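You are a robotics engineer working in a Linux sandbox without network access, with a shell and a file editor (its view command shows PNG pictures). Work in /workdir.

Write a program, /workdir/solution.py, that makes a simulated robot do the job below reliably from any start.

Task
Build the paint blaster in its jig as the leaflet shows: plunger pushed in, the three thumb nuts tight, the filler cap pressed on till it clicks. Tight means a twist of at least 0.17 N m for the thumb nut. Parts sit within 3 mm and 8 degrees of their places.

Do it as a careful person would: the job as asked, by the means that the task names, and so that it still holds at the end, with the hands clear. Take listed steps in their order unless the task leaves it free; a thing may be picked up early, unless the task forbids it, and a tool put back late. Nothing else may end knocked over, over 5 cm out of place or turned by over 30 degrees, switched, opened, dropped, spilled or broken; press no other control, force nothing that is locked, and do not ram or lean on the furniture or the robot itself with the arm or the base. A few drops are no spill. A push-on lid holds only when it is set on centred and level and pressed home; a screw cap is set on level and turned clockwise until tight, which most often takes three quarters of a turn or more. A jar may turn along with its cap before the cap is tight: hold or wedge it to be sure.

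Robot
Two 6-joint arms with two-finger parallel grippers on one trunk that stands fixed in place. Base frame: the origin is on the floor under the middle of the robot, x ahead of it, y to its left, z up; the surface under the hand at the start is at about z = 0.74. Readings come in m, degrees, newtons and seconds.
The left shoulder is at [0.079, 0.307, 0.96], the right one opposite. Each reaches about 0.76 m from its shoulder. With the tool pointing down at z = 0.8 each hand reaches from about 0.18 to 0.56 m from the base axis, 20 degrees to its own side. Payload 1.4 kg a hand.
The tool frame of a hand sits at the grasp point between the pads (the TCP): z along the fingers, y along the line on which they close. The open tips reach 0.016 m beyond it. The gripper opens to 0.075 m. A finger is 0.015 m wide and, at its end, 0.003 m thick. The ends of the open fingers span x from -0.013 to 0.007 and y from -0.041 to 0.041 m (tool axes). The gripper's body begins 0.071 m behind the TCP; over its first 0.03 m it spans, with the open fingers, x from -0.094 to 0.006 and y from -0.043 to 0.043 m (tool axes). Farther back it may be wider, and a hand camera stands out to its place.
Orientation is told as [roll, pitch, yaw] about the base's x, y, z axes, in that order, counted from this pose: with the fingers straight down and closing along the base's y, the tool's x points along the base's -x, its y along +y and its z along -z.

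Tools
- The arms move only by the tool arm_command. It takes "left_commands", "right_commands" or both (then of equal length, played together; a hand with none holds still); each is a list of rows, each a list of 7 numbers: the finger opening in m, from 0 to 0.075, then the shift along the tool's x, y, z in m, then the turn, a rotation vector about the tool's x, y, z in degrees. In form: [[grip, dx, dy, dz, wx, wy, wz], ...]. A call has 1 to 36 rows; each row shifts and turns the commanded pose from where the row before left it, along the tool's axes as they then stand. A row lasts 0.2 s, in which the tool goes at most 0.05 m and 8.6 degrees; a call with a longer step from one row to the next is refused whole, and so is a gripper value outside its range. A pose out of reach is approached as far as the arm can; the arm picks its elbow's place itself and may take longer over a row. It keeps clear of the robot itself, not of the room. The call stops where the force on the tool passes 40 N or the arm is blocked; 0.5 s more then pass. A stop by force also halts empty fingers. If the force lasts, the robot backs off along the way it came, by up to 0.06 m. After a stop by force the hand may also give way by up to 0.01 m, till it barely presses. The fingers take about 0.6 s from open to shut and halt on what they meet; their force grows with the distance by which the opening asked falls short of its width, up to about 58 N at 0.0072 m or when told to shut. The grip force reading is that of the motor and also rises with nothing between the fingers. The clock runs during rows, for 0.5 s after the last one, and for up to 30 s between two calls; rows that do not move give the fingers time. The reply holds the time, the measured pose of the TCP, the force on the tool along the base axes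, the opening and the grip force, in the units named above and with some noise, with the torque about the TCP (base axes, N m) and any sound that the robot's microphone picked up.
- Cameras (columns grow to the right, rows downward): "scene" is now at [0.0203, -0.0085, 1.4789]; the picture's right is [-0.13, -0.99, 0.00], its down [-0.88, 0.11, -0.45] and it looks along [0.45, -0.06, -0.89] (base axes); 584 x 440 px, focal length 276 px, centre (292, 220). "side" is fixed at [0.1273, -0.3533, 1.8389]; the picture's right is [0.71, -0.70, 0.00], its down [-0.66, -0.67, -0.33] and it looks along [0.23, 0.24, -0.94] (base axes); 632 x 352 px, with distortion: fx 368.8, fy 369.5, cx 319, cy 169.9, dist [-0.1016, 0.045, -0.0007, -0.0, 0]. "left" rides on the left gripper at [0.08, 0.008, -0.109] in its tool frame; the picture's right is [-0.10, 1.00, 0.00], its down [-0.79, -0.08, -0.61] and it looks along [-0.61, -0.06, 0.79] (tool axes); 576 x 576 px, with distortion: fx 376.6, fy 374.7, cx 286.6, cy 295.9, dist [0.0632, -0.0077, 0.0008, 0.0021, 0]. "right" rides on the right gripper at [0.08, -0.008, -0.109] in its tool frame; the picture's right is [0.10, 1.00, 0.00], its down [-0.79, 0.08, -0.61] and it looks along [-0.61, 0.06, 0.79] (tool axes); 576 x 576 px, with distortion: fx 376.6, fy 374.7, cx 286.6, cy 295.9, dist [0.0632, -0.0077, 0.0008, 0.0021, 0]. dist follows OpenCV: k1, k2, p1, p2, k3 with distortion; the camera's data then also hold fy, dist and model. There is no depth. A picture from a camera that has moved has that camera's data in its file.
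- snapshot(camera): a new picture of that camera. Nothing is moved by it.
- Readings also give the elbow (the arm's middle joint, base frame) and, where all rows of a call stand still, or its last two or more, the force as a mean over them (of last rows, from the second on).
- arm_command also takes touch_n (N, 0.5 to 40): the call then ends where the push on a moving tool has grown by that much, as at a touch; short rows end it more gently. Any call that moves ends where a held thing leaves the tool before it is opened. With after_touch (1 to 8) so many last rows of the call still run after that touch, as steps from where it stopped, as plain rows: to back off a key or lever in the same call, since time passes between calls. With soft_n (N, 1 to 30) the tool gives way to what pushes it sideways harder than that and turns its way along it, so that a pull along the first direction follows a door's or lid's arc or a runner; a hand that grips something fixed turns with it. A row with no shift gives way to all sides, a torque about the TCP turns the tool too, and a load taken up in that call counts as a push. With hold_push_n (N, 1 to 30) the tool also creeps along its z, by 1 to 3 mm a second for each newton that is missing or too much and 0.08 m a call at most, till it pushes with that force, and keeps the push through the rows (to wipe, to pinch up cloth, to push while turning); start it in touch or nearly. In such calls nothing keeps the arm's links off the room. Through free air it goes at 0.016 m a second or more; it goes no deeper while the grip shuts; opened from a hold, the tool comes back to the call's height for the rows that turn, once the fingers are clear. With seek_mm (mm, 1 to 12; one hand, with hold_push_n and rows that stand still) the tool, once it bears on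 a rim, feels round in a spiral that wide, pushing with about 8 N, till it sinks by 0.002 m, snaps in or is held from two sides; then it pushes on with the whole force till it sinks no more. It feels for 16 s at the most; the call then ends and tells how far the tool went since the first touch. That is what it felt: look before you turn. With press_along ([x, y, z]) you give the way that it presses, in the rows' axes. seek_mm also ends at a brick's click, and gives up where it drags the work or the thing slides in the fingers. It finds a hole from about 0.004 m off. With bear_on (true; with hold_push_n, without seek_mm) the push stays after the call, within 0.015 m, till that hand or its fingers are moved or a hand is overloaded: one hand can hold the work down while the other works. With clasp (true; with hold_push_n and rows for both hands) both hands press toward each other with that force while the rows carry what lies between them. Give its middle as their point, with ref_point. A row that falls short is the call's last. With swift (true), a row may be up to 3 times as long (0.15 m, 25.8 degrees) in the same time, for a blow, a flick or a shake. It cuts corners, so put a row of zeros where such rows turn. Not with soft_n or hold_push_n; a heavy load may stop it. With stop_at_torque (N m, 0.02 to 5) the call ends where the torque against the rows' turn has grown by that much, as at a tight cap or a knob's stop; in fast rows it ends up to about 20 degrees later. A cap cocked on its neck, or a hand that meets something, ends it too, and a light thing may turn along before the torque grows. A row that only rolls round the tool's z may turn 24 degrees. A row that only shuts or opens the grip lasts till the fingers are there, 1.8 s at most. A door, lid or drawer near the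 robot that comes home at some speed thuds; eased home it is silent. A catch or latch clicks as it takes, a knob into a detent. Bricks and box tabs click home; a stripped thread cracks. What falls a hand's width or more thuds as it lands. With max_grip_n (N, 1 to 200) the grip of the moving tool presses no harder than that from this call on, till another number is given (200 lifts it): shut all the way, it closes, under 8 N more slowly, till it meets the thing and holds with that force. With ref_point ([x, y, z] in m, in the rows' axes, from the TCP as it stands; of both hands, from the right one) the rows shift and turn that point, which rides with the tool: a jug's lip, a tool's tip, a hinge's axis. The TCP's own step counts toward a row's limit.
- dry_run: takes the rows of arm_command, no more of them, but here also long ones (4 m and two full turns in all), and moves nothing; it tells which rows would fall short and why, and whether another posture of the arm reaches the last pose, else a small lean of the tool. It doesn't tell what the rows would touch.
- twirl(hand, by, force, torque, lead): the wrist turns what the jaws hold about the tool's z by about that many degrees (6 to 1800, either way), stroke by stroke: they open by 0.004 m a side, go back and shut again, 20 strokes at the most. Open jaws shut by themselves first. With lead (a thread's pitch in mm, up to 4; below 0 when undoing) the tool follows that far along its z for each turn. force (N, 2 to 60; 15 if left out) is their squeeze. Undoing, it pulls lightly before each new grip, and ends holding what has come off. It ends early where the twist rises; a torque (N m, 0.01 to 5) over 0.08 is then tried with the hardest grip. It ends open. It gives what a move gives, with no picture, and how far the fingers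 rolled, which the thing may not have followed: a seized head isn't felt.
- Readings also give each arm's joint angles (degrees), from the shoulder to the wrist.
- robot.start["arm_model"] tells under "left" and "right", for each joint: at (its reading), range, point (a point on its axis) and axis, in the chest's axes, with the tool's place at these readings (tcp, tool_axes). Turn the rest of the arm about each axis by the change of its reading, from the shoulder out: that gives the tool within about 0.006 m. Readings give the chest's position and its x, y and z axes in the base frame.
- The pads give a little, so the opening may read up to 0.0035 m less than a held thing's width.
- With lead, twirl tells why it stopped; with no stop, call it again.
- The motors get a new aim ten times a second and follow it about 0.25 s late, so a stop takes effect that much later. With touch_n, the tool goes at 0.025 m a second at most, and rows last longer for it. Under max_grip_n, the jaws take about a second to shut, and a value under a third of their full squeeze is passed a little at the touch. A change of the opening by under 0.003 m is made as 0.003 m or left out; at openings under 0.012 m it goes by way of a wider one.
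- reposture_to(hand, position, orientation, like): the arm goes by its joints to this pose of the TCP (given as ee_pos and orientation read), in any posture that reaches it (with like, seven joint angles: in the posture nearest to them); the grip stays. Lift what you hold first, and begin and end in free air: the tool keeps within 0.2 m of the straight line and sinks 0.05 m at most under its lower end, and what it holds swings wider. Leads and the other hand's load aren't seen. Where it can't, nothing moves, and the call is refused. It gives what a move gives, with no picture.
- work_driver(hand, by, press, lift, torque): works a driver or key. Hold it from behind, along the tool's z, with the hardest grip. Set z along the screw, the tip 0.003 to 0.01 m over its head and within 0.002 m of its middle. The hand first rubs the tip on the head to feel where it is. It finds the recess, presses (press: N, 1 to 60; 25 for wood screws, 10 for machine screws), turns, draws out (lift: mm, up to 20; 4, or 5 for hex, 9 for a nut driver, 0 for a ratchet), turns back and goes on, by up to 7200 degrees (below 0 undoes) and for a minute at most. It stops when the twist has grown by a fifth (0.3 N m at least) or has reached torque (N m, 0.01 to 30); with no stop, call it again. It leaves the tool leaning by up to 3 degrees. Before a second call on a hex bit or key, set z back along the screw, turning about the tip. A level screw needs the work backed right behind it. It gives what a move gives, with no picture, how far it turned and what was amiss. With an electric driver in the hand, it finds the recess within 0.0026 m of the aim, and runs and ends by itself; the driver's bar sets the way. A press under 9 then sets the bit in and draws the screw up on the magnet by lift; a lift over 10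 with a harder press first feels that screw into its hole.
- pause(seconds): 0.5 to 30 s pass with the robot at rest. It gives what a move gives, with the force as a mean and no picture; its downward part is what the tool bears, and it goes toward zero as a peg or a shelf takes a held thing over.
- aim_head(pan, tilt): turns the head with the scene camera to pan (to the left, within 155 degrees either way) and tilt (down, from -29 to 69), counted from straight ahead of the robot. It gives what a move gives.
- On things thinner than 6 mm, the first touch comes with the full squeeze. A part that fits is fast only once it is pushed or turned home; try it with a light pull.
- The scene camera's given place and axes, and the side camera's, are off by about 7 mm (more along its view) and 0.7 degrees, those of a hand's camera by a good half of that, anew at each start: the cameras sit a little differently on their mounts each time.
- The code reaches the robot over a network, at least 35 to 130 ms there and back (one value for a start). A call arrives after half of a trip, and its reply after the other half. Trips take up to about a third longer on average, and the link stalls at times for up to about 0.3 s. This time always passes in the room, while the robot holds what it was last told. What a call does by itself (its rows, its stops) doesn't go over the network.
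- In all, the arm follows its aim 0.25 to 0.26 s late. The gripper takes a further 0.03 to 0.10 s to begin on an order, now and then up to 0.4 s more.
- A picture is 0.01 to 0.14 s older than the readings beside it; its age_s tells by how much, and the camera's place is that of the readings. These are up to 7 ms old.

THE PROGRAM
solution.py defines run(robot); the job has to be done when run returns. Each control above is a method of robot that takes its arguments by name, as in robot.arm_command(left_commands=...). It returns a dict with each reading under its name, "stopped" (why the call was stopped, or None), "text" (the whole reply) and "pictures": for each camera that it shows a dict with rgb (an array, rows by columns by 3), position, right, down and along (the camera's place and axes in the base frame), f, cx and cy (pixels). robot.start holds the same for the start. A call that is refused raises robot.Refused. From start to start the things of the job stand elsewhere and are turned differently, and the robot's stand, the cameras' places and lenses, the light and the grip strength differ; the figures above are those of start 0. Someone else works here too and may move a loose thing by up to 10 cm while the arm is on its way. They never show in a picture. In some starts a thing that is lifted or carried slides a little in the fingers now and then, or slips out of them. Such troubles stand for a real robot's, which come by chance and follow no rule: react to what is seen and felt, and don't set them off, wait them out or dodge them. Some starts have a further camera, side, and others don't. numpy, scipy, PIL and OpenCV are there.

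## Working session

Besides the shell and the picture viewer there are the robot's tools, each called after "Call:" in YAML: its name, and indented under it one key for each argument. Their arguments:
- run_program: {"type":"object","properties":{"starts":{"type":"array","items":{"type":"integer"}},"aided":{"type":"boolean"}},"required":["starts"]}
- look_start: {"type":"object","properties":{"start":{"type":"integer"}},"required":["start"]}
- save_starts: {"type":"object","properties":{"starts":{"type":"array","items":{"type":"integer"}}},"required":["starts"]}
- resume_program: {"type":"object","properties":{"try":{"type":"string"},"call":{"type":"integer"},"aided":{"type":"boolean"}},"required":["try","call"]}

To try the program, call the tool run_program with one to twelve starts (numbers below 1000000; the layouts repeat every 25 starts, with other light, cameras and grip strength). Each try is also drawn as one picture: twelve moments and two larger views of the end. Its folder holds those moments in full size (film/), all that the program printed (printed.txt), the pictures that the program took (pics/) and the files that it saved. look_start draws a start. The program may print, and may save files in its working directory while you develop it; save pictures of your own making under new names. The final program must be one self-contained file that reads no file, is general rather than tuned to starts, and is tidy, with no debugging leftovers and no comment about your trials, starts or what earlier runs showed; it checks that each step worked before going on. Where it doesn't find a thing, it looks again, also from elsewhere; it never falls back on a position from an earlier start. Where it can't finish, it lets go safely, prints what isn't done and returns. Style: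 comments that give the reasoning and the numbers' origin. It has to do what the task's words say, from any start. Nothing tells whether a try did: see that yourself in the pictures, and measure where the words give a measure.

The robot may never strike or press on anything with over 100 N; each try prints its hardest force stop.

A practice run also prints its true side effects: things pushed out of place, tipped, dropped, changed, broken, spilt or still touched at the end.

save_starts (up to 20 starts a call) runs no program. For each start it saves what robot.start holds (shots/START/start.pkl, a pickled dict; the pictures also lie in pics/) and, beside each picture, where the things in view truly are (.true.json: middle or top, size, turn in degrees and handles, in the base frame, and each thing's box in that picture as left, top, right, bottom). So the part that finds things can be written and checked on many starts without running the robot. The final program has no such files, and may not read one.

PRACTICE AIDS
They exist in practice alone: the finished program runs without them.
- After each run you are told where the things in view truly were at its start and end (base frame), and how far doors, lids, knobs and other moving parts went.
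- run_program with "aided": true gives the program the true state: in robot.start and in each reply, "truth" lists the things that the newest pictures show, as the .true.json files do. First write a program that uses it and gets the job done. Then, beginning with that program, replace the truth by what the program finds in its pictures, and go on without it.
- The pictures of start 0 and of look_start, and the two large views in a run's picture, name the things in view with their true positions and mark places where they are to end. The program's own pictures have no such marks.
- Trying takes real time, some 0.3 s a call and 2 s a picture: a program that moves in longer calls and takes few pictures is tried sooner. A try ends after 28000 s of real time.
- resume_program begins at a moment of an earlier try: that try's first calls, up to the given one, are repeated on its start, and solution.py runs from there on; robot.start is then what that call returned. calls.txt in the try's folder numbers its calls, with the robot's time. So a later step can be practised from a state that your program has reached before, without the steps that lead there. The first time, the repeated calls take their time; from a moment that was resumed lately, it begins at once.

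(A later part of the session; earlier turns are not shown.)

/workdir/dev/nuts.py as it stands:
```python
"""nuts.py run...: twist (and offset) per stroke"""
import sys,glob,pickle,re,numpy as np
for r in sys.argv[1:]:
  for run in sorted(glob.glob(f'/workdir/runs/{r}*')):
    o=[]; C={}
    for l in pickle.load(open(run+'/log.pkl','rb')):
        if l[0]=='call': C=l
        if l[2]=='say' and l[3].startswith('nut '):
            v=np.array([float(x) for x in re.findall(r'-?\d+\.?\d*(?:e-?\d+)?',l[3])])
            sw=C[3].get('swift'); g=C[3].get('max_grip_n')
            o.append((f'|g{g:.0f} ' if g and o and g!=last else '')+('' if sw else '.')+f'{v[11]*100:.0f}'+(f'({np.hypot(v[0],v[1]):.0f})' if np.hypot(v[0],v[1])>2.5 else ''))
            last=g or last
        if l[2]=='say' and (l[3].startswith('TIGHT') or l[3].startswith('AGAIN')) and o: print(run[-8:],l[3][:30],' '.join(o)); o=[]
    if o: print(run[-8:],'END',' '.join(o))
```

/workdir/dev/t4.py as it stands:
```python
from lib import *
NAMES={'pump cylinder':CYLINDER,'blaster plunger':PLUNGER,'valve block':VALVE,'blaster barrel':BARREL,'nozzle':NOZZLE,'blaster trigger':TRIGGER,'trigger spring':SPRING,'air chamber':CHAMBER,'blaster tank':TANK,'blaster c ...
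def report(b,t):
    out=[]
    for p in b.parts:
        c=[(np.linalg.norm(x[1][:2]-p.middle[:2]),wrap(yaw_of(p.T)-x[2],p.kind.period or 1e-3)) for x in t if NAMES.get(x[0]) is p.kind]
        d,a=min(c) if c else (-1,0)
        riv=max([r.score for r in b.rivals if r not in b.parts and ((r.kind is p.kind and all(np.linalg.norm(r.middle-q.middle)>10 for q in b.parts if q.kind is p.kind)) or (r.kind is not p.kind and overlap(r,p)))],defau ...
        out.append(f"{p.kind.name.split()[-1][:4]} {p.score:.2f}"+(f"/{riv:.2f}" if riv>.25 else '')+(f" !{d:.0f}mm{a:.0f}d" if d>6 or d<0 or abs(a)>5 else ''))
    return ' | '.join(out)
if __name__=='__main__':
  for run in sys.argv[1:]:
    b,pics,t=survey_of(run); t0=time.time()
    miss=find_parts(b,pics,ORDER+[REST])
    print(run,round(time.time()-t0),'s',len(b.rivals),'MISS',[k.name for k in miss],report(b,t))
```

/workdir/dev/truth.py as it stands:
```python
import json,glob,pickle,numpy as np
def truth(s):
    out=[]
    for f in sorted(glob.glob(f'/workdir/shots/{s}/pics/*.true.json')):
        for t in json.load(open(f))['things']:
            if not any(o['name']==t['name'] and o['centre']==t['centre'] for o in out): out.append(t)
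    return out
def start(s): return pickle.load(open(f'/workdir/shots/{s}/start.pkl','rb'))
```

```bash
cd /workdir; cat src/h_handle.py
```

```text
# ---------------------------------------------------------------------------------------------
# Taking and setting down. The arms yield by about 2.5 mm to a newton, so a few mm of overtravel
# are a light touch, and a part finds its way down a lead-in by itself.
# ---------------------------------------------------------------------------------------------
def approach(bench, part, arm, G, opening):
    """Brings the hand just above its pose G in the part's frame, and sees twice where the part is."""
    bench.make_way(arm)
    arm.opening = opening
    bench.travel(arm, shift(z=50) @ part.T @ G)
    for rise, reach in ((22, 12), (0, 4)):
        pic = bench.look(arm)
        # A part in the jig has just been seen from two sides, which is better than one look among the others.
        if not part.seated:
            fit = refit(bench, pic, part, reach)
            say('take', part.kind.name, rise, fit.score, small(inv(part.T) @ blend([fit])))  # dev
            if fit.score < 0.3:
                raise Again(f'the {part.kind.name} is not where it was')
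            part.put(blend([fit]))
            if arm.slack(part.T @ G) < -2.5:
                raise Replan(f'the {part.kind.name} is beyond this grasp')
        if rise:
            arm.move(shift(z=rise) @ part.T @ G)


def touch_down(bench, part, arm, G):
    """A touch on the flat top beside the part tells the hand's height better than the pictures do."""
    goal, fingers = part.T @ G, hand_shape(round(arm.width), 'fingers roots body')
    V = apply(goal, fingers.verts)
    tips = V[V[:, 2] < V[:, 2].min() + 0.5]
    under = floor(np.vstack([tips + d for d in (4 * X, 4 * Y, -4 * X, -4 * Y)]), bench.bodies())
    down = shift(z=under.max() - tips[0, 2]) @ goal
    if np.ptp(under) > 1 or clearance((fingers, shift(z=3) @ down), bench.bodies()) < 2:
        return
    for depth in (6, 13):
        arm.move(shift(z=-depth) @ down, mm=5, free=False)
        # Friction alone holds the hand up to 3 mm above its aim.
        if (miss := arm.tool[2, 3] - down[2, 3]) > 3 - depth:
            break
    # The lowest part is 11 mm high.
    if miss > 9:
        raise Again('the fingers came down on something')
    before = arm.tool
    arm.touched(under.max())
    # The part was seen from the hand, so it shifts with it.
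    part.put(shift(*(arm.tool - before)[:3, 3]) @ part.T)


def take(bench, part, hold):
    """Grips the part. Its pose in the tool frame is kept as arm.held."""
    arm, grasp, kind = hold.arm, hold.grasp, part.kind
    G = inv(part.T) @ hold.T @ grasp.T
    approach(bench, part, arm, G, grasp.opening(hold.spare))
    bench.misses[arm, grasp] += 1
    touch_down(bench, part, arm, G)
    goal = part.T @ G
    for _ in range(3):
        arm.move(goal, mm=10)
        say('at', small(inv(goal) @ arm.tool))  # dev
        if abs(arm.tool[2, 3] - goal[2, 3]) < 1.2 and abs((inv(goal) @ arm.tool)[0, 3]) < 2.5:
            break
    if arm.tool[2, 3] > goal[2, 3] + 3.5:
        raise Again(f'the fingers came down on the {kind.name}')
    arm.fingers(0, max_grip_n=kind.squeeze)
    say('width', arm.width, grasp.width)  # dev
    # The opening reads up to 3.5 mm less than the thing is wide.
    if abs(arm.width - grasp.width + 1) > 4:
        raise Again(f'the fingers missed the {kind.name}')
    bench.misses[arm, grasp] -= 1
    # The fingers centre and square the part between them; along the pads it stays where it lay.
    error = untwist(inv(arm.tool) @ goal) * (1, 0, 1, 0.5, 1, 0.5)
    arm.load, arm.grasp, arm.held = part, grasp, twist(error) @ inv(grasp.T)
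    part.seated = False


def lift(bench, arm):
    arm.move(shift(z=30) @ arm.tool)
    check_load(bench, arm, fresh=True)


def check_load(bench, arm, fresh=False):
    """Sees how the load lies in the fingers.

    The first view has the plainest background; later ones replace it only if the load has slid,
    and never for the spring, through which the background shows.
    """
    part = arm.load
    if not arm.holding:
        raise Again(f'the {part.kind.name} has slipped out')
    pic = bench.look(arm)
    tool = pic.cam @ inv(arm.seat())
    if fresh or not part.kind.shape.rough:
        frame = flat(*tool[:3, 3], yaw_of(tool @ turn(Z, 90)) + 90)
        others = [pic.hand] + bench.bodies(but=part)
        near, wide = (Fit(pic, part.kind.shape, tool @ arm.held, spread_of((mm, 0.7, mm / 1.5), (0.3, pitch, 1.5)),
                          reach, others, frame) for mm, pitch, reach in ((1.5, 0.05, 5), (4, 2, 16)))
        say('held', near.score, small(inv(frame) @ blend([near]) @ inv(tool @ arm.held) @ frame), wide.score, small(inv(frame) @ blend([wide]) @ inv(tool @ arm.held) @ frame), arm.width, pic.fixed)  # dev
        fit = wide if wide.score > near.score + 0.1 else near
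        T = blend([fit])
        if fit.score > 0.3 and (fresh or fit is wide or gap(T, tool @ arm.held)[0] > 1.5):
            arm.held = inv(tool) @ T
    part.T = tool @ arm.held


def let_go(arm, spare):
    # The strain is taken out of the arm first, or the hand would jump as the fingers open.
    start, width = arm.tool, arm.width
    arm.move(start, free=False)
    for rise in (3, 5, 7, 10, 14):
        arm.fingers(width + spare + 1)
        if arm.width > min(width + 2.5, WIDE - 3):
            break
        # Tips that are stuck in a pocket would lift the shell by it. Shut, they come out with the part.
        say('STUCK', arm.width, width)  # dev
        arm.fingers(0)
        arm.move(shift(z=rise) @ start, free=False)
    arm.load, arm.opening = None, min(width + spare + 1, WIDE)
    arm.move(shift(z=45) @ arm.tool)


def lay_down(bench, part, hold):
    arm = hold.arm
    bench.travel(arm, shift(z=20) @ hold.T @ inv(arm.held))
    check_load(bench, arm)
    arm.move(hold.T @ inv(arm.held), mm=6, push=-2 * Z)
    say('laid', small(inv(hold.T) @ arm.tool @ arm.held), arm.force)  # dev
    part.level = TABLE
    part.put(arm.tool @ arm.held)
    let_go(arm, hold.spare)


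def nudge(bench, part):
    """Slides the part over the table to where it is easier to take."""
    if bench.on_jig(part.kind, part.T):
        raise Failed(f'the {part.kind.name} lies on the jig where no hand can take it')
    arm, T, opening, path = plan_nudge(bench, part)
    G = inv(part.T) @ T
    approach(bench, part, arm, G, opening)
    touch_down(bench, part, arm, G)
    T = part.T @ G
    arm.move(T, mm=8, free=False)
    if opening:
        arm.fingers(0, max_grip_n=20)
    arm.move([M @ T for M in path], mm=10, degrees=5, free=False)
    part.T = path[-1] @ part.T
    if opening:
        arm.fingers(max(opening, arm.width + 10))
    arm.move(shift(z=45) @ arm.tool)


def hover(bench, arm, T, rim):
    """Brings the load by sight to 3 mm above the rim that it would land on if it missed T."""
    bench.travel(arm, shift(z=rim + 25) @ T @ inv(arm.held))
    check_load(bench, arm)
    T = shift(z=rim + 3) @ T
    for _ in range(3):
        arm.move(T @ inv(arm.held), mm=10)
        check_load(bench, arm)
        say('off', small(inv(T) @ arm.load.T))  # dev
        if np.linalg.norm((arm.load.T - T)[:2, 3]) < 2.5:
            break


def offset(arm, T):
    """Where the load is, seen from the pose T."""
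    return (inv(T) @ arm.tool @ arm.held)[:3, 3]


def ring(radius, u=X, v=Y):
    """Shifts that go once and a little more round a circle and end at its middle."""
    return [shift(*radius * (u * np.cos(a) + v * np.sin(a))) for a in np.arange(15) * np.pi / 6] + [np.eye(4)]


def feel_in(arm, T, enough, radii=(2, 3.5, 5, 6.5, 8)):
    """Lowers the load to T; where it lands on a rim, it is slid round in widening circles.

    The joints' friction swallows the first 3 mm of a circle. Gives the height that is left.
    """
    radii, goal = list(radii), T @ inv(arm.held)
    while (before := offset(arm, T)[2]) > enough:
        arm.move(shift(z=max(before - 6, -3)) @ goal, mm=2.5, free=False)
        say('down', small(inv(T) @ arm.tool @ arm.held), arm.force)  # dev
        if (height := offset(arm, T)[2]) > max(before - 1.5, enough):
            if not radii:
                break
            arm.move([shift(z=height - 1) @ S @ goal for S in ring(radii.pop(0))], mm=2.5, push=-1.5 * Z)
            say('ring', radii, small(inv(T) @ arm.tool @ arm.held), arm.force)  # dev
    return offset(arm, T)[2]


# ---------------------------------------------------------------------------------------------
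# Fitting. Each routine starts with the part in the hand and ends with the hand clear above it.
# ---------------------------------------------------------------------------------------------
def drop_in(bench, arm, T):
    kind = arm.load.kind
    hover(bench, arm, T, kind.rim)
    # The height is felt to about 1 mm, so in the shallowest pockets the search is kept short.
    height = feel_in(arm, T, min(kind.rim / 2, 2.5), (2, 3.5, 5, 6.5, 8) if kind.rim > 4 else (2, 3.5, 5))
    if height > 3.5:
        raise Again(f'the {kind.name} does not go down')
    # The trigger is free to swing on its pin, 3 degrees toward its spring and 12 away; it is left on the safe side.
    T = T @ turn(Z, 2 * (kind is TRIGGER))
    arm.move([shift(z=height - 1) @ S @ T @ inv(arm.held) for S in ring(1.5)], mm=2.5, push=-3 * Z)
    say('push', small(inv(T) @ arm.tool @ arm.held), arm.force)  # dev
    let_go(arm, 4)


def slide(arm, T):
    """Slides the plunger along the bore to T, 3.5 mm short of where it would bottom. Gives the way that is left.

    The hand aims a little low all the way: a rod that rides high lifts the cylinder out of its pocket.
    """
    lead, radii, low = 0.0, [2, 3.5, 5], shift(z=-2) @ T
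    with contextlib.suppress(Again):
        for _ in range(14):
            left = offset(arm, T)[0]
            say('slide', small(inv(T) @ arm.tool @ arm.held), arm.force)  # dev
            if abs(left) < 0.8:
                break
            arm.move(low @ shift(max(left - 14, lead)) @ inv(arm.held), mm=4, free=False)
            now = offset(arm, T)[0]
            if now < 5:
                lead = np.clip(lead - 0.7 * now, -6, 6)
            elif now > left - 3:
                # The tip has met the cylinder's face beside the bore.
                if not radii:
                    break
                path = [low @ shift(now - 5) @ S @ inv(arm.held) for S in ring(radii.pop(0), Y, Z)]
                arm.move(path, mm=2.5, free=False)
    arm.load.T, arm.load.seated = T @ shift(offset(arm, T)[0]), True
    return offset(arm, T)[0]


def slide_in(bench, arm, T):
    """The plunger is laid into the muzzle's notch, which guides it into the bore."""
    plunger = arm.load
    hover(bench, arm, T @ shift(STROKE), PLUNGER.rim)
    feel_in(arm, T @ shift(STROKE), 1.5, (2, 3.5))
    if slide(arm, T) > 5 and arm.holding:
        plunger.seated = False
        arm.move(T @ shift(STROKE) @ inv(arm.held), mm=6, free=False)
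        raise Again('the plunger does not go in')
    let_go(arm, 10)
    trim(bench, plunger)


def screw_on(bench, arm, T):
    """Runs a nut down its stud stroke by stroke and tightens it."""
    def arc(start, end, aside=Z):
        angles = np.linspace(start, end, int(abs(start - end) / 10) + 2)
        return [T @ turn(Z, a) @ shift(*aside) @ inv(arm.held) for a in angles]

    def stroke(*legs, **options):
        """Gives the twist on the nut and where the pads' middle is from it; they roll off it if it stands."""
        with contextlib.suppress(Again):
            arm.move(*legs, free=False, **options)
        moment = arm.moment + np.cross(arm.tool[:3, 3] - T[:3, 3], arm.force) / 1000
        say('nut', small(inv(T) @ arm.tool @ arm.held), arm.force, moment, arm.width, lead)  # dev
        return moment[2], -(inv(arm.tool @ arm.held) @ T)[:3, 3]

    def regrip(start, end, *more, force):
        """The open hand swings back and shuts again. It aims beside the nut by as much as it used to lag."""
        nonlocal lead
        torque, off = stroke(width + 14, arc(start, end, Z + lead), 0, *more, degrees=24, swift=True, max_grip_n=force)
        if abs(off[0]) < 10:
            lead = np.clip(lead - np.clip(0.5 * (off - Z), -1.5, 1.5), (-5, 0, -3), (5, 0, 1))
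        return torque, off[0]

    # The nut drops over the stud's end and meets the thread 9 mm above its seat.
    top = shift(z=9) @ T @ turn(Z, SWING)
    hover(bench, arm, top, NUT.rim - 9)
    if feel_in(arm, top, 2) > 3:
        raise Again('the thumb nut does not go on its stud')
    width, at, lead, free, firm = arm.width, -SWING, np.zeros(3), [], 0
    stroke(arc(SWING, at, 8 * Z), push=-2 * Z)
    # However the nut was held so far, from now on it belongs in the middle of the pads.
    arm.load, arm.held = None, inv(arm.grasp.T)
    # The 9 mm take some 19 strokes of 120 degrees. They are fast till the nut shows signs of standing.
    for _ in range(21):
        torque, off = regrip(at, SWING, arc(SWING, -SWING), force=30)
        free.append(torque)
        if len(free) > 14 and (torque - np.median(free) > 0.14 or abs(off) > 5):
            break
        if len(free) < 4 and arm.width < width / 2:
            raise Again('the thumb nut has come off its stud')
    # The twist reads true to about 0.05 N m, so it has to read 0.21 three times. The pads slip at
    # about 0.01 N m for each N of grip, which keeps the thread safe. They hold better on some
    # turns of the knurl than on others, so each new grip begins at another angle.
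    for k in range(30):
        at, before = SWING - 7.5 * (k % 4), at
        if abs(regrip(before, at, force=min(36 + 2 * k, 56))[1]) > 4:
            continue
        for at in np.arange(at - 15, -SWING - 1, -15):
            torque, off = stroke(arc(at + 15, at))
            firm += torque - np.median(free) > 0.21 and arm.width > width / 2
            if firm == 3:
                say('TIGHT', len(free), k)  # dev
                return let_go(arm, 14)
            if abs(off[0]) > 6:
                break
    raise Failed('a thumb nut does not get tight')


def press_on(bench, arm, T):
    """Sets the cap on the tank's neck and presses, harder and harder, till the microphone hears it snap."""
    hover(bench, arm, T, CAP.rim)
    height = feel_in(arm, T, 4)
    if height > 5:
        raise Again('the filler cap does not go on')
    arm.heard = ''
    # The pads carry about as much as they grip, and the robot stops a push at 40 N.
    arm.fingers(0, max_grip_n=55)
    for force in (12, 18, 24, 30, 35, 40, 45):
        # The robot may cut a hard push short; what counts is the sound.
        with contextlib.suppress(Again):
            arm.move(shift(z=height) @ T @ inv(arm.held), push=-force * Z)
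        say('press', force, small(inv(T) @ arm.tool @ arm.held), arm.force, arm.heard)  # dev
        if 'snap' in arm.heard or 'click' in arm.heard:
            arm.move(T @ inv(arm.held), free=False)
            return let_go(arm, 8)
    raise Again('the filler cap does not click')


# ---------------------------------------------------------------------------------------------
# Checking what has been fitted.
# ---------------------------------------------------------------------------------------------
def presence(bench, pic, part):
    """The share of the part's pixels whose hue is nearer to its own than to that of what lies behind it."""
    px = pic.pixels(apply(part.T, part.kind.shape.skin))
    px = px[pic.inside(px)][:2000]
    if not len(px):
        return 0.0
    bodies = [(shape, inv(pic.cam) @ T) for shape, T in [part.body, pic.hand] + bench.bodies(but=part)]
    here, gone = (tones(0.6 * PAINT_RGB[cast(some, pic.rays(px))[2]])[:, 1:] for some in (bodies, bodies[1:]))
    seen, change = tones(sample(pic.layer(0.6), px[None])[0])[:, 1:], here - gone
    telling = np.linalg.norm(change, axis=1) > 0.3
    return (((seen - (here + gone) / 2) * change).sum(1)[telling] > 0).sum() / (telling.sum() + 1)


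def misplaced(bench, arm, part, limit):
    """Where the seated part is seen, if its views agree that it is that many mm or 6 degrees off; else None."""
    kind, T, seen = part.kind, part.T, []
    middle = T @ shift(*kind.shape.middle)
    for angle in (0, 50, -50):
        pic = bench.visit(arm, middle[:3, 3], 200, angle) if angle else bench.look(arm)
        if not pic:
            continue
        fit = Fit(pic, kind.shape, T, spread_of((3, 3, 0.3), (2, 2, 4)), 11, [pic.hand] + bench.bodies(but=part), middle)
        off = untwist(inv(middle) @ fit.T @ inv(T) @ middle)
        say('RESULT', kind.name, fit.score, presence(bench, pic, part), off * (1, 1, 1, 57.3, 57.3, 57.3), pic.fixed)  # dev
        # An empty pocket has much the same outline as its part, and scores up to 0.4.
        if presence(bench, pic, part) > 0.5 or fit.score > 0.5:
            seen.append([*off[:2], np.degrees(off[5])])
            x, y, turned = np.mean(seen, axis=0)
            if np.hypot(x, y) < limit and abs(turned) < 6:
                return None
    if not seen or np.hypot(x, y) > 6:
        raise Again(f'the {kind.name} is not in its place')
    return middle @ flat(x, y, 0, turned) @ inv(middle) @ T


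def handiest(bench, part, T):
    return min(holds(bench, part, T, seated=True).values(), key=lambda h: h.cost + h.grasp.cost, default=None)


def set_right(bench, arm, part):
    """Takes a seated part again and sets it in anew, twice at the most, while it is seen out of place."""
    # The spring's outline is vague by 3 mm.
    T, limit = part.T, 4.5 if part.kind is SPRING else 2.6
    for more in (0, 0.4, 1.2):
        seen = misplaced(bench, arm, part, limit + more)
        if seen is None or more > 1 or not (hold := handiest(bench, part, T)):
            return seen is None
        say('REDO', part.kind.name)  # dev
        arm, part.T = hold.arm, seen
        take(bench, part, Hold(arm, hold.grasp, seen @ inv(T) @ hold.T, 9))
        lift(bench, arm)
        drop_in(bench, arm, hold.T)
        part.T, part.seated = T, True


def see_depth(bench, plunger):
    """Sees from the side how far the plunger has slid. It also rolls onto a flat of its 12-sided rod.

    Glare on the knob shifts its edges by a mm in one view, and the other way in a view 25 degrees round.
    """
    knob, seen = plunger.T @ shift(*PLUNGER.patch), []
    arm = bench.nearest(knob[:3, 3])
    for angle in np.array([0, 25, -25]) - arm.bearing(knob[:3, 3]):
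        if len(seen) < 2 and (pic := bench.visit(arm, knob[:3, 3], 200, angle)):
            fit = Fit(pic, KNOB, plunger.T, spread_of((4, 0.5, 0.3), (8, 0.3, 0.5)), 16,
                      [pic.hand] + bench.bodies(but=plunger), knob)
            say('DEPTH', fit.score, apply(inv(bench.jig) @ fit.T, PLUNGER.patch)[0] - 39.6, pic.fixed)  # dev
            if fit.score > 0.2:
                seen.append(apply(inv(knob) @ fit.T, PLUNGER.patch)[0])
    if not seen:
        raise Again('the plunger is not to be seen in its place')
    plunger.T = plunger.T @ shift(np.mean(seen))


def trim(bench, plunger, limit=1.5):
    """Slides the plunger to its seat again, thrice at the most, while it is seen that many mm off."""
    seat = bench.jig @ PLUNGER.seats[0]
    for more in (0, 0.3, 0.6, 1):
        see_depth(bench, plunger)
        right = gap(seat, plunger.T)[0] < limit + more
        if right or more == 1 or not (hold := handiest(bench, plunger, seat)):
            return right
        say('REDO plunger', hold.arm.name, hold.grasp.lean)  # dev
        with contextlib.suppress(Again):
            take(bench, plunger, Hold(hold.arm, hold.grasp, plunger.T, 10))
            slide(hold.arm, seat)
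        let_go(hold.arm, max(hold.grasp.opening(8) - hold.arm.width, 3))


def set_in(bench, part, hold):
    """Fits the part that the hand holds, and checks it. Nut and cap tell by feel and sound."""
    special = {PLUNGER: slide_in, NUT: screw_on, CAP: press_on}.get(part.kind)
    part.level = None
    (special or drop_in)(bench, hold.arm, hold.T)
    if not part.seated:
        part.T, part.seated = hold.T, True
    if not special and not set_right(bench, hold.arm, part):
        print(f'The {part.kind.name} may not sit quite right.')
    if part.kind is COVER:
        bench.landmark = SHUT
```

```bash
cd /workdir; cat src/i_job.py; cat dev/x_full.py dev/hooks.py dev/build.py dev/ed.py
```

```text
# ---------------------------------------------------------------------------------------------
# The job.
# ---------------------------------------------------------------------------------------------
def free_hands(bench):
    """Lays down what a hand still holds, and brings both hands up clear."""
    for arm in bench.arms:
        if part := arm.load:
            part.T = arm.tool @ arm.held
        if arm.holding:
            arm.move(shift(z=40) @ arm.tool, free=False)
            part.T = arm.tool @ arm.held
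            mine = {(arm, arm.grasp): Hold(arm, arm.grasp, part.T, 14)}
            if laying := staging(bench, part, mine, mine)[2]:
                lay_down(bench, part, laying)
        elif part:
            # What has slipped out lies somewhere below.
            part.T = shift(z=floor(part.middle[None], bench.stands)[0] - lowest([part.body])) @ part.T
        if arm.load or lowest([(hand_shape(round(arm.width)), arm.tool)]) < CRUISE - 5:
            let_go(arm, 10)


def install(bench, kind, seat):
    """Brings a part of that kind to its seat, whatever has to be looked for or tried again on the way."""
    doubtful, trouble = None, False
    for _ in range(14):
        try:
            if trouble:
                free_hands(bench)
            if doubtful or not bench.loose(kind):
                locate(bench, kind, doubtful)
            doubtful, trouble = None, False
            seatings = holds(bench, bench.loose(kind)[0], seat, seated=True)
            if not seatings:
                raise Failed(f'no hand can set the {kind.name} in its place')
            (_, first, end), part = min(((plan(bench, p, seatings), p) for p in bench.loose(kind)), key=lambda v: v[0][0])
            doubtful = part
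            if first is None:
                nudge(bench, part)
                continue
            say('PLAN', kind.name, first.arm.name, first.grasp.lean, first.grasp.width, end in seatings.values())  # dev
            take(bench, part, first)
            lift(bench, first.arm)
            if end in seatings.values():
                return set_in(bench, part, end)
            lay_down(bench, part, end)
            doubtful = None
        except Again as why:
            print(f'{kind.name}: {why}; trying again')
            say('AGAIN', kind.name, why)  # dev
            doubtful, trouble = None if isinstance(why, Replan) else doubtful, True
    raise Failed(f'the {kind.name} could not be fitted')


def mind_plunger(bench, limit):
    """The plunger runs free in its bore, and wanders by a mm or two as a nut is turned."""
    try:
        return trim(bench, next(p for p in bench.parts if p.kind is PLUNGER and p.seated), limit)
    except Again as why:
        print(f'plunger: {why}')
        return False


def run(robot):
    bench = Bench(robot)
    steps = [(kind, kind.seats[ORDER[:i].count(kind)]) for i, kind in enumerate(ORDER)]
    pushed_in = False
    try:
        for arm in bench.arms:
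            bench.park(arm)
        bench.find_jig()
        survey(bench, ORDER)
        while steps:
            keep_state(bench, 14 - len(steps))  # dev
            kind, seat = steps[0]
            install(bench, kind, bench.jig @ seat)
            steps.pop(0)
            if kind in (COVER, NUT, CAP):
                pushed_in = mind_plunger(bench, 1.5 if steps else 2.0)
    except (Again, Failed, robot.Refused) as why:
        print(f'Stopped: {why}')
    try:
        free_hands(bench)
        for arm in bench.arms:
            bench.park(arm)
    except (Again, robot.Refused) as why:
        print(f'The hands could not be drawn back: {why}')
    if steps:
        print('Not fitted: ' + ', '.join(kind.name for kind, _ in steps))
    else:
        print('The blaster is built.' if pushed_in else 'All parts are fitted, but the plunger is not at its depth.')
_run=run
def run(robot):
    robot=Log(robot)
    try: _run(robot)
    finally: save()
# dev only: logging
import pickle as _pk, time as _tm, base64 as _b64, traceback as _tb
LOG=[]; CUR={'n':0,'t0':_tm.process_time()}
class Log:
    def __init__(s,robot): s.r=robot; s.start=robot.start; s.Refused=robot.Refused; note('start',{a:b for a,b in s.start.items() if a!='pictures'})
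    def __getattr__(s,n):
        f=getattr(s.r,n)
        def g(**k):
            CUR['n']+=1
            r=f(**k)
            for p in (r.get('pictures') or {}).values(): p['call']=CUR['n']
            LOG.append(('call',CUR['n'],n,k,{a:b for a,b in r.items() if a!='pictures'}))
            if r.get('truth'): CUR['truth']=r['truth']
            return r
        return g
_pi=Picture.__init__
def _pinit(self,data): _pi(self,data); self.call=data.get('call',0)
Picture.__init__=_pinit
SHAPES={id(k.shape):k.name for k in ORDER+[REST]}; SHAPES[id(KNOB)]='plunger'; SHAPES[id(JIG)]=SHAPES[id(SHUT)]='jig'
_fi=Fit.__init__
def _finit(self,pic,shape,T,*a,**k):
    _fi(self,pic,shape,T,*a,**k)
    if id(shape) in SHAPES and k.get('most')!=250: note('fit',pic.call,SHAPES[id(shape)],pic.cam,T,self.T,self.score,self.clear,self.length)
Fit.__init__=_finit
_le=Arm.learn; _lo=Arm.loosen
def _learn(self,predict,seen,cover):
    note('learn',self.name,predict.__name__,self.read,self.errors.copy(),predict(self.errors),seen,cover,self.width,self.told_seat,self.foot); _le(self,predict,seen,cover)
def _loosen(self,share): note('loosen',self.name,share,self.read); _lo(self,share)
Arm.learn=_learn; Arm.loosen=_loosen
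def note(*a): LOG.append(('note',CUR['n'])+a)
def small(T): return '['+' '.join(f'{v:.1f}' for v in untwist(T)*[1,1,1,57.3,57.3,57.3])+']'
def say(*a): note('say',' '.join(f'{v:.2f}' if isinstance(v,(float,np.floating)) else str(v) for v in a))
def save(): _pk.dump(LOG,open('log.pkl','wb')); print('calls',CUR['n'],'cpu',round(_tm.process_time()-CUR['t0']),'MB',__import__('resource').getrusage(0).ru_maxrss//1024)
KINDS={k.name:k for k in ORDER+[REST]}
def keep_state(b,tag):
    note('state',tag,dict(jig=b.jig,leaf=b.leaflet[1],parts=[(p.kind.name,p.T,p.score,p.seated) for p in b.parts],
        arms=[{k:(b.parts.index(v) if isinstance(v,Part) else v) for k,v in vars(a).items() if k not in('robot','grasp')} for a in b.arms]))
def restore(robot,s):
    b=Bench.__new__(Bench); b.robot=robot; b.jig=s['jig']; b.leaflet=LEAFLET,s['leaf']; b.misses=collections.Counter(); b.doubted=[]; b.parts=[]; b.arms=[]
    for n,T,sc,se in s['parts']: p=Part(KINDS[n],T,sc); p.seated=se; b.parts.append(p)
    for d in s['arms']:
        a=Arm.__new__(Arm); a.heard=''; a.grasp=None; vars(a).update(d); a.robot=robot; b.arms.append(a)
        if a.load is not None: a.load=b.parts[a.load]
    return b
TRUE={'pump cylinder':CYLINDER,'blaster plunger':PLUNGER,'valve block':VALVE,'blaster barrel':BARREL,'nozzle':NOZZLE,'blaster trigger':TRIGGER,'trigger spring':SPRING,'air chamber':CHAMBER,'blaster tank':TANK,'blaster cover':COVER,'filler cap':CAP,'thumb nut':NUT,'plunger rest':REST}
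OFF={VALVE:(-2.4,0),TRIGGER:(-1,9.5),TANK:(0,5.2),COVER:(-103.5,5)}
def parts_from_truth(b,t):
    S=[x for x in t if 'shell' in x['name']][0]['centre']
    M=b.jig@inv(flat(S[0]*1000,S[1]*1000,748,-90)@shift(-103.5,5,0))
    for x in t:
        k=TRUE.get(x['name'])
        if k:
            T=M@flat(x['centre'][0]*1000,x['centre'][1]*1000,740,x['yaw'])@shift(*OFF.get(k,(0,0)))
            if k is PLUNGER: T=T@shift(z=x['centre'][2]*1000-740)@turn(Y,-4.5)@shift(z=-11)
            b.parts.append(Part(k,T))
STATE=None
np.set_printoptions(precision=2,suppress=True,linewidth=170)
"""build.py [final] | build.py x_file.py [run tag]  (the state kept under that tag in that run is embedded)"""
import glob,sys,re,pickle,base64
src=[open(f).read().rstrip('\n') for f in sorted(glob.glob('/workdir/src/*.py'))]
if sys.argv[1:]==['final']: src=[re.sub(r'(?m)^.*# dev\n?','',s).rstrip('\n') for s in src]
else:
    src+=[open('/workdir/dev/'+f).read() for f in ('hooks.py',sys.argv[1])]
    S={}
    for a in sys.argv[2:]:
        run,tag=a.split(':'); run=glob.glob(f'/workdir/runs/{run}*')[0]
        l=[l for l in pickle.load(open(f'{run}/log.pkl','rb')) if l[2]=='state' and str(l[3])==tag][0]
        print('resume',run.split('/')[-1],'call',l[1]); S[a]=(l[1],l[3],l[4])
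    if S: src.append(f"STATE=_pk.loads(_b64.b64decode({base64.b64encode(pickle.dumps(S))!r}))")
open('/workdir/solution.py','w').write('\n\n\n'.join(src)+'\n')
def _p(f): return '/workdir/'+(f if '/' in f else 'src/'+f)+('' if f.endswith('.py') else '.py')
def sub(f,a,b):
    f=_p(f); s=open(f).read()
    if s.count(a)!=1: print('FAILED',f,s.count(a),repr(a[:70])); return
    open(f,'w').write(s.replace(a,b))
def between(f,a,b,new):
    """replaces from the start of a up to the start of b (None: the end)"""
    f=_p(f); s=open(f).read()
    if s.count(a)!=1 or (b and b not in s[s.index(a)+1:]): print('FAILED',f,s.count(a),repr(a[:70])); open('/workdir/tmp/failed.txt','a').write(new); return
    i=s.index(a); j=len(s) if b is None else s.index(b,i+1)
    open(f,'w').write(s[:i]+new+s[j:])
```

```bash
cd /workdir/dev; cat refind.py lib.py t5.py; python nuts.py 028 2>&1 | tail -30
```

```text
from lib import *
import lib
lib.find_bore=lambda *a:None
K={k.name:k for k in ORDER+[REST]}
def bench_at(run,c):
    L=runlog(run); st=[l for l in L if l[2]=='state' and l[1]<c][-1][4]
    b=Bench.__new__(Bench); b.jig=st['jig']; b.leaflet=LEAFLET,st['leaf']; b.parts=[]; b.doubted=[]; b.misses=collections.Counter()
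    for n,T,sc,se in st['parts']:
        p=Part(K[n],T,None); p.seated=se; p.score=sc; b.parts.append(p)
    for p in b.parts:
        if not p.seated: p.level=b.level(p.kind,p.T)
    return b
def pic_at(run,c):
    pic,others,f=context(run,c); cam=f[-1][5]
    pic.hand=pic.hand[0],cam@inv(pic.cam)@pic.hand[1]; pic.cam=cam; pic.call=c; return pic
def snaps(run,a,b): return [l[1] for l in runlog(run) if l[0]=='call' and l[2]=='snapshot' and l[3]['camera']!='scene' and a<=l[1]<=b]
def true_at(run,c,name):
    return [x for l in runlog(run) if l[0]=='call' and l[1]<=c for x in l[4].get('truth') or [] if name in x['name']][-1]
import glob,json,pickle,sys,time
for _f in sorted(glob.glob('/workdir/src/[a-y]_*.py')): exec(compile(open(_f).read(),_f,'exec'))
said=[]
def say(*a): said.append(a)
def note(*a): pass
def small(T): return untwist(T)*[1,1,1,57.3,57.3,57.3]
np.set_printoptions(precision=2,suppress=True,linewidth=170)
Picture.call=0
def loadpic(f):
    p=json.load(open(f.replace('.png','.json'))); p['rgb']=cv2.imread(f)[:,:,::-1].copy(); return Picture(p)
def draw(pic,px,col=(0,0,255),sc=3,im=None,gam=0.7):
    if im is None: im=cv2.resize((255*(pic.rgb[:,:,::-1]/255.)**gam).astype(np.uint8),None,fx=sc,fy=sc,interpolation=cv2.INTER_CUBIC)
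    for p in px: cv2.circle(im,tuple((((p+0.5)*sc-0.5)*16).round().astype(int).tolist()),12,col,-1,cv2.LINE_AA,4)
    return im
def crop(pic,c,r,sc,px=(),gam=0.7,flip=True):
    M=np.array([[sc,0,(r-c[0])*sc],[0,sc,(r-c[1])*sc]],float); n=int(2*r*sc)
    im=cv2.warpAffine((255*(pic.rgb[:,:,::-1]/255.)**gam).astype(np.uint8),M,(n,n),flags=cv2.INTER_CUBIC)
    for k,q in enumerate(px):
        for p in q: cv2.circle(im,tuple(((M@np.r_[p,1])*16).round().astype(int).tolist()),11,[(0,0,255),(0,255,0),(255,0,0),(255,0,255)][k%4],-1,cv2.LINE_AA,4)
    return im[::-1,::-1].copy() if flip else im
def tile(ims,cols,f='/workdir/tmp/a.png'):
    h=max(i.shape[0] for i in ims); w=max(i.shape[1] for i in ims)
    ims=[cv2.copyMakeBorder(i,0,h-i.shape[0],0,w-i.shape[1],0) for i in ims]
    while len(ims)%cols: ims.append(np.zeros_like(ims[0]))
    cv2.imwrite(f,np.vstack([np.hstack(ims[i:i+cols]) for i in range(0,len(ims),cols)]))
def rp(prm): return ' '.join(f'{k}={v:.1f}' for k,v in prm.items())
def reading(r,h):
    return pose(Rotation.from_euler('xyz',r[h+'_orientation'],degrees=True).as_matrix()@np.diag([-1,1,-1]),np.array(r[h+'_ee_pos'])*1000)
def bundle2(fn,prm,free,views,Ts,sig,pri=2.0,step=2.0,rough=False):
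    """views: dict(pic, g(group), arg, up, keep, mask); Ts: {group: [T, T0, weights]}"""
    m=len(free); G_=list(Ts); N=m+6*len(G_); H=np.zeros((N,N)); b=np.zeros(N); res=[]; cache={}
    for j,g in enumerate(G_):
        ix=np.arange(m+6*j,m+6*j+6); T,T0,pw=Ts[g]; H[ix,ix]+=np.r_[[.02]*3,[20]*3]+pw; b[ix]-=pw*untwist(inv(T0)@T)
    for v in views:
        arg=v.get('arg',()); 
        if arg not in cache:
            sh=Shape(fn(prm,*arg),step,rough); dV=[]
            for k in free:
                q=dict(prm); q[k]+=0.05; dV.append((np.vstack([s.reshape(-1,3) for s,_ in fn(q,*arg)])-sh.verts)/0.05)
            cache[arg]=sh,np.array(dV).reshape(m,len(sh.verts),3)
        sh,dV=cache[arg]; j=G_.index(v['g']); ix=np.r_[:m,m+6*j:m+6*j+6]; T=Ts[v['g']][0]; pic=v['pic']
        e=Edges(pic,sh,T,v.get('others',()),most=2000)
        if v.get('keep'): e.only(v['keep'](sh.points[e.index]))
        if v.get('outline'): e.only(e.outline)
        if v.get('mask') is not None:
            px=pic.pixels(apply(T,sh.points[e.index])).round().astype(int); e.only(~v['mask'][px[:,1],px[:,0]])
        i=e.index; v['px']=pic.pixels(apply(T,sh.points[i]))
        if len(i)==0: res.append((0,0)); continue
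        o,w,G=e.match(T,sig); q=w.mean(); w=w*e.weight; P=sh.points[i]
        f=sh.frac[i][None,:,None]; dP=dV[:,sh.ends[i,0]]*(1-f)+dV[:,sh.ends[i,1]]*f
        J=np.c_[(dP*G).sum(2).T,G,np.cross(P,G)]
        H[np.ix_(ix,ix)]+=J.T@(J*w[:,None]); b[ix]+=J.T@(w*o); res.append((np.sqrt((w*o*o).sum()/max(w.sum(),1e-9)),q))
    H[np.arange(m),np.arange(m)]+=4/pri**2
    d=np.linalg.solve(H,b)
    for k,x in zip(free,d): prm[k]+=x
    for j,g in enumerate(G_): Ts[g][0]=Ts[g][0]@twist(d[m+6*j:m+6*j+6])
    return np.array(res)
MOUNT={h:pose(square_up(np.array([[s*.0965,.9953,0],[-.7870,s*.0763,-.6122],[-.6093,s*.059,.7907]]).T),(80,-8*s,-109.4)) for h,s in (('left',-1),('right',1))}
def outline(pic,sh,T,others=()): return pic.pixels(apply(T,sh.points[Edges(pic,sh,T,others,2000).index]))
@functools.cache
def runlog(run): return pickle.load(open(f'/workdir/runs/{run}/log.pkl','rb'))
def runpic(run,n,cam=None):
    calls=[l[1] for l in runlog(run) if l[0]=='call' and l[2]=='snapshot']
    fs=sorted(glob.glob(f'/workdir/runs/{run}/pics/*.png'),key=lambda f:int(f.split('/')[-1].split('_')[0]))
    p=loadpic(fs[len(fs)-len(calls)+calls.index(n)])
    if cam is not None: p.cam=cam
    return p
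def label(im,t): cv2.putText(im,str(t),(4,16),0,0.5,(0,0,0),3); cv2.putText(im,str(t),(4,16),0,0.5,(255,255,255),1); return im
def whole(pic,px=(),sc=0.6,flip=True): return crop(pic,pic.size/2,pic.size[0]/2,sc,px,flip=flip)
class _R: pass
def survey_of(run):
    from truth import start,truth
    s=int(run.split('start')[1])%25; L=runlog(run); r=_R(); r.start=start(s); b=Bench(r)
    _,_,_,b.jig,lf=[l for l in L if l[2]=='jig'][0]; b.leaflet=LEAFLET,lf; pics=[]
    for a in b.arms:
        a.told_seat=None
        _,_,_,_,a.errors,a.doubt=[l for l in L if l[2]=='errors' and l[3]==a.name][0]
        for l in L:
            if l[2]=='view' and l[3]==a.name:
                p=runpic(run,l[4]); a.read=l[5]; a.told_seat=inv(a.read)@p.told
                p.cam=l[8] if l[9] else a.camera(a.errors*np.r_[np.ones(15),np.zeros(6)]); p.hand=b.hand_in(a,p); p.call=l[4]; pics.append(p)
    t=truth(s); S=[x for x in t if 'shell' in x['name']][0]['centre']
    M=b.jig@inv(flat(S[0]*1000,S[1]*1000,748,-90)@shift(-103.5,5,0))
    return b,pics,[(x['name'],apply(M,np.array(x['centre'])*1000),x['yaw']+yaw_of(M),x['tilt']) for x in t]
def RUN(r): return sorted(glob.glob(f'/workdir/runs/{r}*'))[0].split('/')[-1]
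def show(run,calls,r=110,sc=2.0,cols=4,names=None,over=True):
    run=RUN(run); K={k.name:k.shape for k in ORDER+[REST]}; K['jig']=JIG; ims=[]
    for c in calls:
        pic=runpic(run,c); F={}
        for l in runlog(run):
            if l[2]=='fit' and l[3]==c and (names is None or l[4] in names): F[l[4]]=l
        px=[]; mid=pic.size/2
        for n,l in F.items():
            pic.cam=l[5]; px.append(outline(pic,K[n],l[7])[::2])
            if n!='jig': mid=pic.pixels(apply(l[7],K[n].middle))
        if r>=288: mid=pic.size/2
        ims.append(label(crop(pic,mid,r,sc,px if over else ()),f"{c} "+' '.join(f'{n[:5]} {l[8]:.2f}' for n,l in F.items())))
    tile(ims,min(cols,len(ims)))
def edgeview(pic,sh,T,others=(),c=None,r=288,sc=1.6,gam=0.6,most=1500):
    e=Edges(pic,sh,T,others,most); o,s,_=e.match(T,1.0); px=e.lay(T)[0]
    return crop(pic,pic.size/2 if c is None else c,r,sc,[px[s<0.3],px[s>=0.3]],gam=gam),np.average(s,weights=e.weight)
def lastfit(run,c,name): return [l for l in runlog(run) if l[2]=='fit' and l[3]==c and l[4]==name][-1]
def context(run,c):
    """picture with the camera as predicted before the jig fix, and the bodies that hide the jig"""
    L=runlog(run); K={k.name:k for k in ORDER+[REST]}
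    f=[l for l in L if l[2]=='fit' and l[3]==c]; pic=runpic(run,c,f[0][5]); st=[l for l in L if l[2]=='state' and l[1]<c]
    name=[l for l in L if l[0]=='call' and l[1]==c][0][3]['camera']
    w=[l for l in L if l[0]=='call' and l[1]<c and name+'_gripper_width' in l[4]][-1][4][name+'_gripper_width']*1000
    seat=MOUNT[name]; others=[]
    if st:
        a=st[-1][4]['arms'][name=='right']; seat=a['told_seat']@twist(a['errors'][SEAT])
        others=[(K[n].shape,T) for n,T,_,s in st[-1][4]['parts'] if s]
    pic.hand=hand_shape(round(w),'fingers roots body'),pic.cam@inv(seat); pic.seat=seat; pic.width=w
    p=[l for l in f if l[4]!='jig']
    if p: others.append((K[p[-1][4]].shape,pic.cam@inv(p[-1][5])@p[-1][7]))
    return pic,[pic.hand]+others,f
from t4 import *
from truth import *
OFF={VALVE:(-2.4,0),TRIGGER:(-1,9.5),TANK:(0,5.2),COVER:(-103.5,5)}
def true_bench(s):
    r=type('R',(),{})(); r.start=start(s); b=Bench(r); t=truth(s); S=[x for x in t if 'shell' in x['name']][0]['centre']
    b.jig=flat(S[0]*1000,S[1]*1000,748,-90)@shift(-103.5,5,0); b.leaflet=LEAFLET,b.jig@flat(105,260,-8,90)
    for x in t:
        if 'leaflet' in x['name']: b.leaflet=LEAFLET,flat(x['centre'][0]*1000,x['centre'][1]*1000,740,x['yaw']+90)@shift(-77)
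        k=NAMES.get(x['name'])
        if k:
            T=flat(x['centre'][0]*1000,x['centre'][1]*1000,740,x['yaw'])@shift(*OFF.get(k,(0,0)))
            if k is PLUNGER: T=T@shift(z=x['centre'][2]*1000-740)@turn(Y,-4.5)@shift(z=-11)
            if k is REST: T=T@turn(Z,180)
            b.parts.append(Part(k,T,None if k is PLUNGER else 745 if k is SPRING and x['centre'][2]>.749 else 740))
    if s==8: b.parts.append(Part(REST,flat(680,280,740,56)))
    return b
def shuffle(b,seed):
    rng=np.random.default_rng(seed)
    for p in b.parts:
        if p.kind is REST or p.T[2,3]>741: continue
        for _ in range(20):
            T=shift(*p.middle+np.r_[rng.uniform(-15,15,2),0])@turn(Z,rng.uniform(0,360))@shift(*-p.middle)@p.T
            if b.space(p,T)>=18: p.T=T; break
if __name__=='__main__':
  for s in eval(sys.argv[1]):
    b=true_bench(s%25); out=[]; t0=time.time()
    if s>=25: shuffle(b,s)
    for i,k in enumerate(ORDER):
        seat=b.jig@k.seats[ORDER[:i].count(k)]
        ps=[p for p in b.parts if p.kind is k and not p.seated]
        if not ps: p=Part(k,seat); b.parts.append(p); p.seated=True; continue
        o=k.name.split()[-1][:3]+':'; p=ps[0]
        try:
            seatings=holds(b,p,seat,True)
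            if not seatings: raise Failed('noseat')
            for _ in range(6):
                (c,h,e),p=min([(plan(b,q,seatings),q) for q in ps],key=lambda v:v[0][0])
                if h is None:
                    said.clear(); a,T,op,path=plan_nudge(b,p); p.T=path[-1]@p.T
                    o+=f"{'P' if op else 'H'}{said[0][2]}{said[0][3]:.0f}>".replace(' ',''); continue
                direct=e in seatings.values(); c=h.cost+e.cost
                o+=f"{h.arm.name[0].upper()}{h.grasp.lean}"+(f"({c:.1f})" if c>1.3 else '')+('' if direct else '>')
                p.T=e.T
                if direct: break
            else: o+='LOOP'
        except Failed as e: o+='FAIL '+str(e)[:6]
        p.T=seat; p.seated=True; out.append(o)
    print(s,round(time.time()-t0),' '.join(o for o in out if len(sys.argv)<3 or any(w in o for w in ('P','H','FAIL','LOOP'))),flush=True)
Traceback (most recent call last):
  File "/workdir/dev/nuts.py", line 12, in <module>
    last=g or last
              ^^^^
NameError: name 'last' is not defined. Did you mean: 'list'?
```

```bash
cd /workdir/dev; ./P 028_start138 0 2000 'FOUND|PLAN|AGAIN|nudge' | cut -c1-900; cat ../runs/028_start138/printed.txt | tail -5; ./P 028_start135 0 2000 'PLAN|AGAIN|nudge' | cut -c1-200
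```

```text
40 FOUND [('plunger rest', [512, 416, 746], (0.7), True)] MISSING []
40 FOUND [('air chamber', [259, -21, 753], (0.8), True), ('barrel', [286, 345, 748], (0.29), False), ('spring', [450, 249, 746], (0.66), True), ('thumb nut', [453, 249, 7
40 PLAN air chamber left -12 22 True
63 PLAN valve block right 28 50 True
88 PLAN pump cylinder right 0 24.40 True
108 PLAN plunger left 20 22 True
162 PLAN nozzle right 0 45 True
Stopped: the barrel is out of reach
Not fitted: barrel, spring, trigger, tank, cover, thumb nut, thumb nut, thumb nut, filler cap
calls 185 cpu 102 MB 211
44 PLAN air chamber right 28 42 True
73 PLAN valve block right 20 50 True
96 PLAN pump cylinder right 0 24.40 False
112 PLAN pump cylinder right 0 24.40 True
134 PLAN plunger left 35 22 True
137 AGAIN plunger the plunger is beyond this grasp
140 PLAN plunger left 46 22 False
157 PLAN plunger right 10 22 True
205 PLAN nozzle right -12 45 False
221 PLAN nozzle right 0 45 True
243 PLAN barrel right 0 12.20 False
258 PLAN barrel left 0 12.20 True
263 AGAIN barrel the barrel is not where it was
271 PLAN barrel left 0 12.20 True
294 PLAN spring left 10 22 True
314 PLAN trigger right 0 16.40 False
332 PLAN trigger right 20 16.40 True
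355 PLAN tank left 10 15.80 True
365 AGAIN tank stopped in row 5 (left hand): the held thing left the tool; the commanded pose is now the measured one
```

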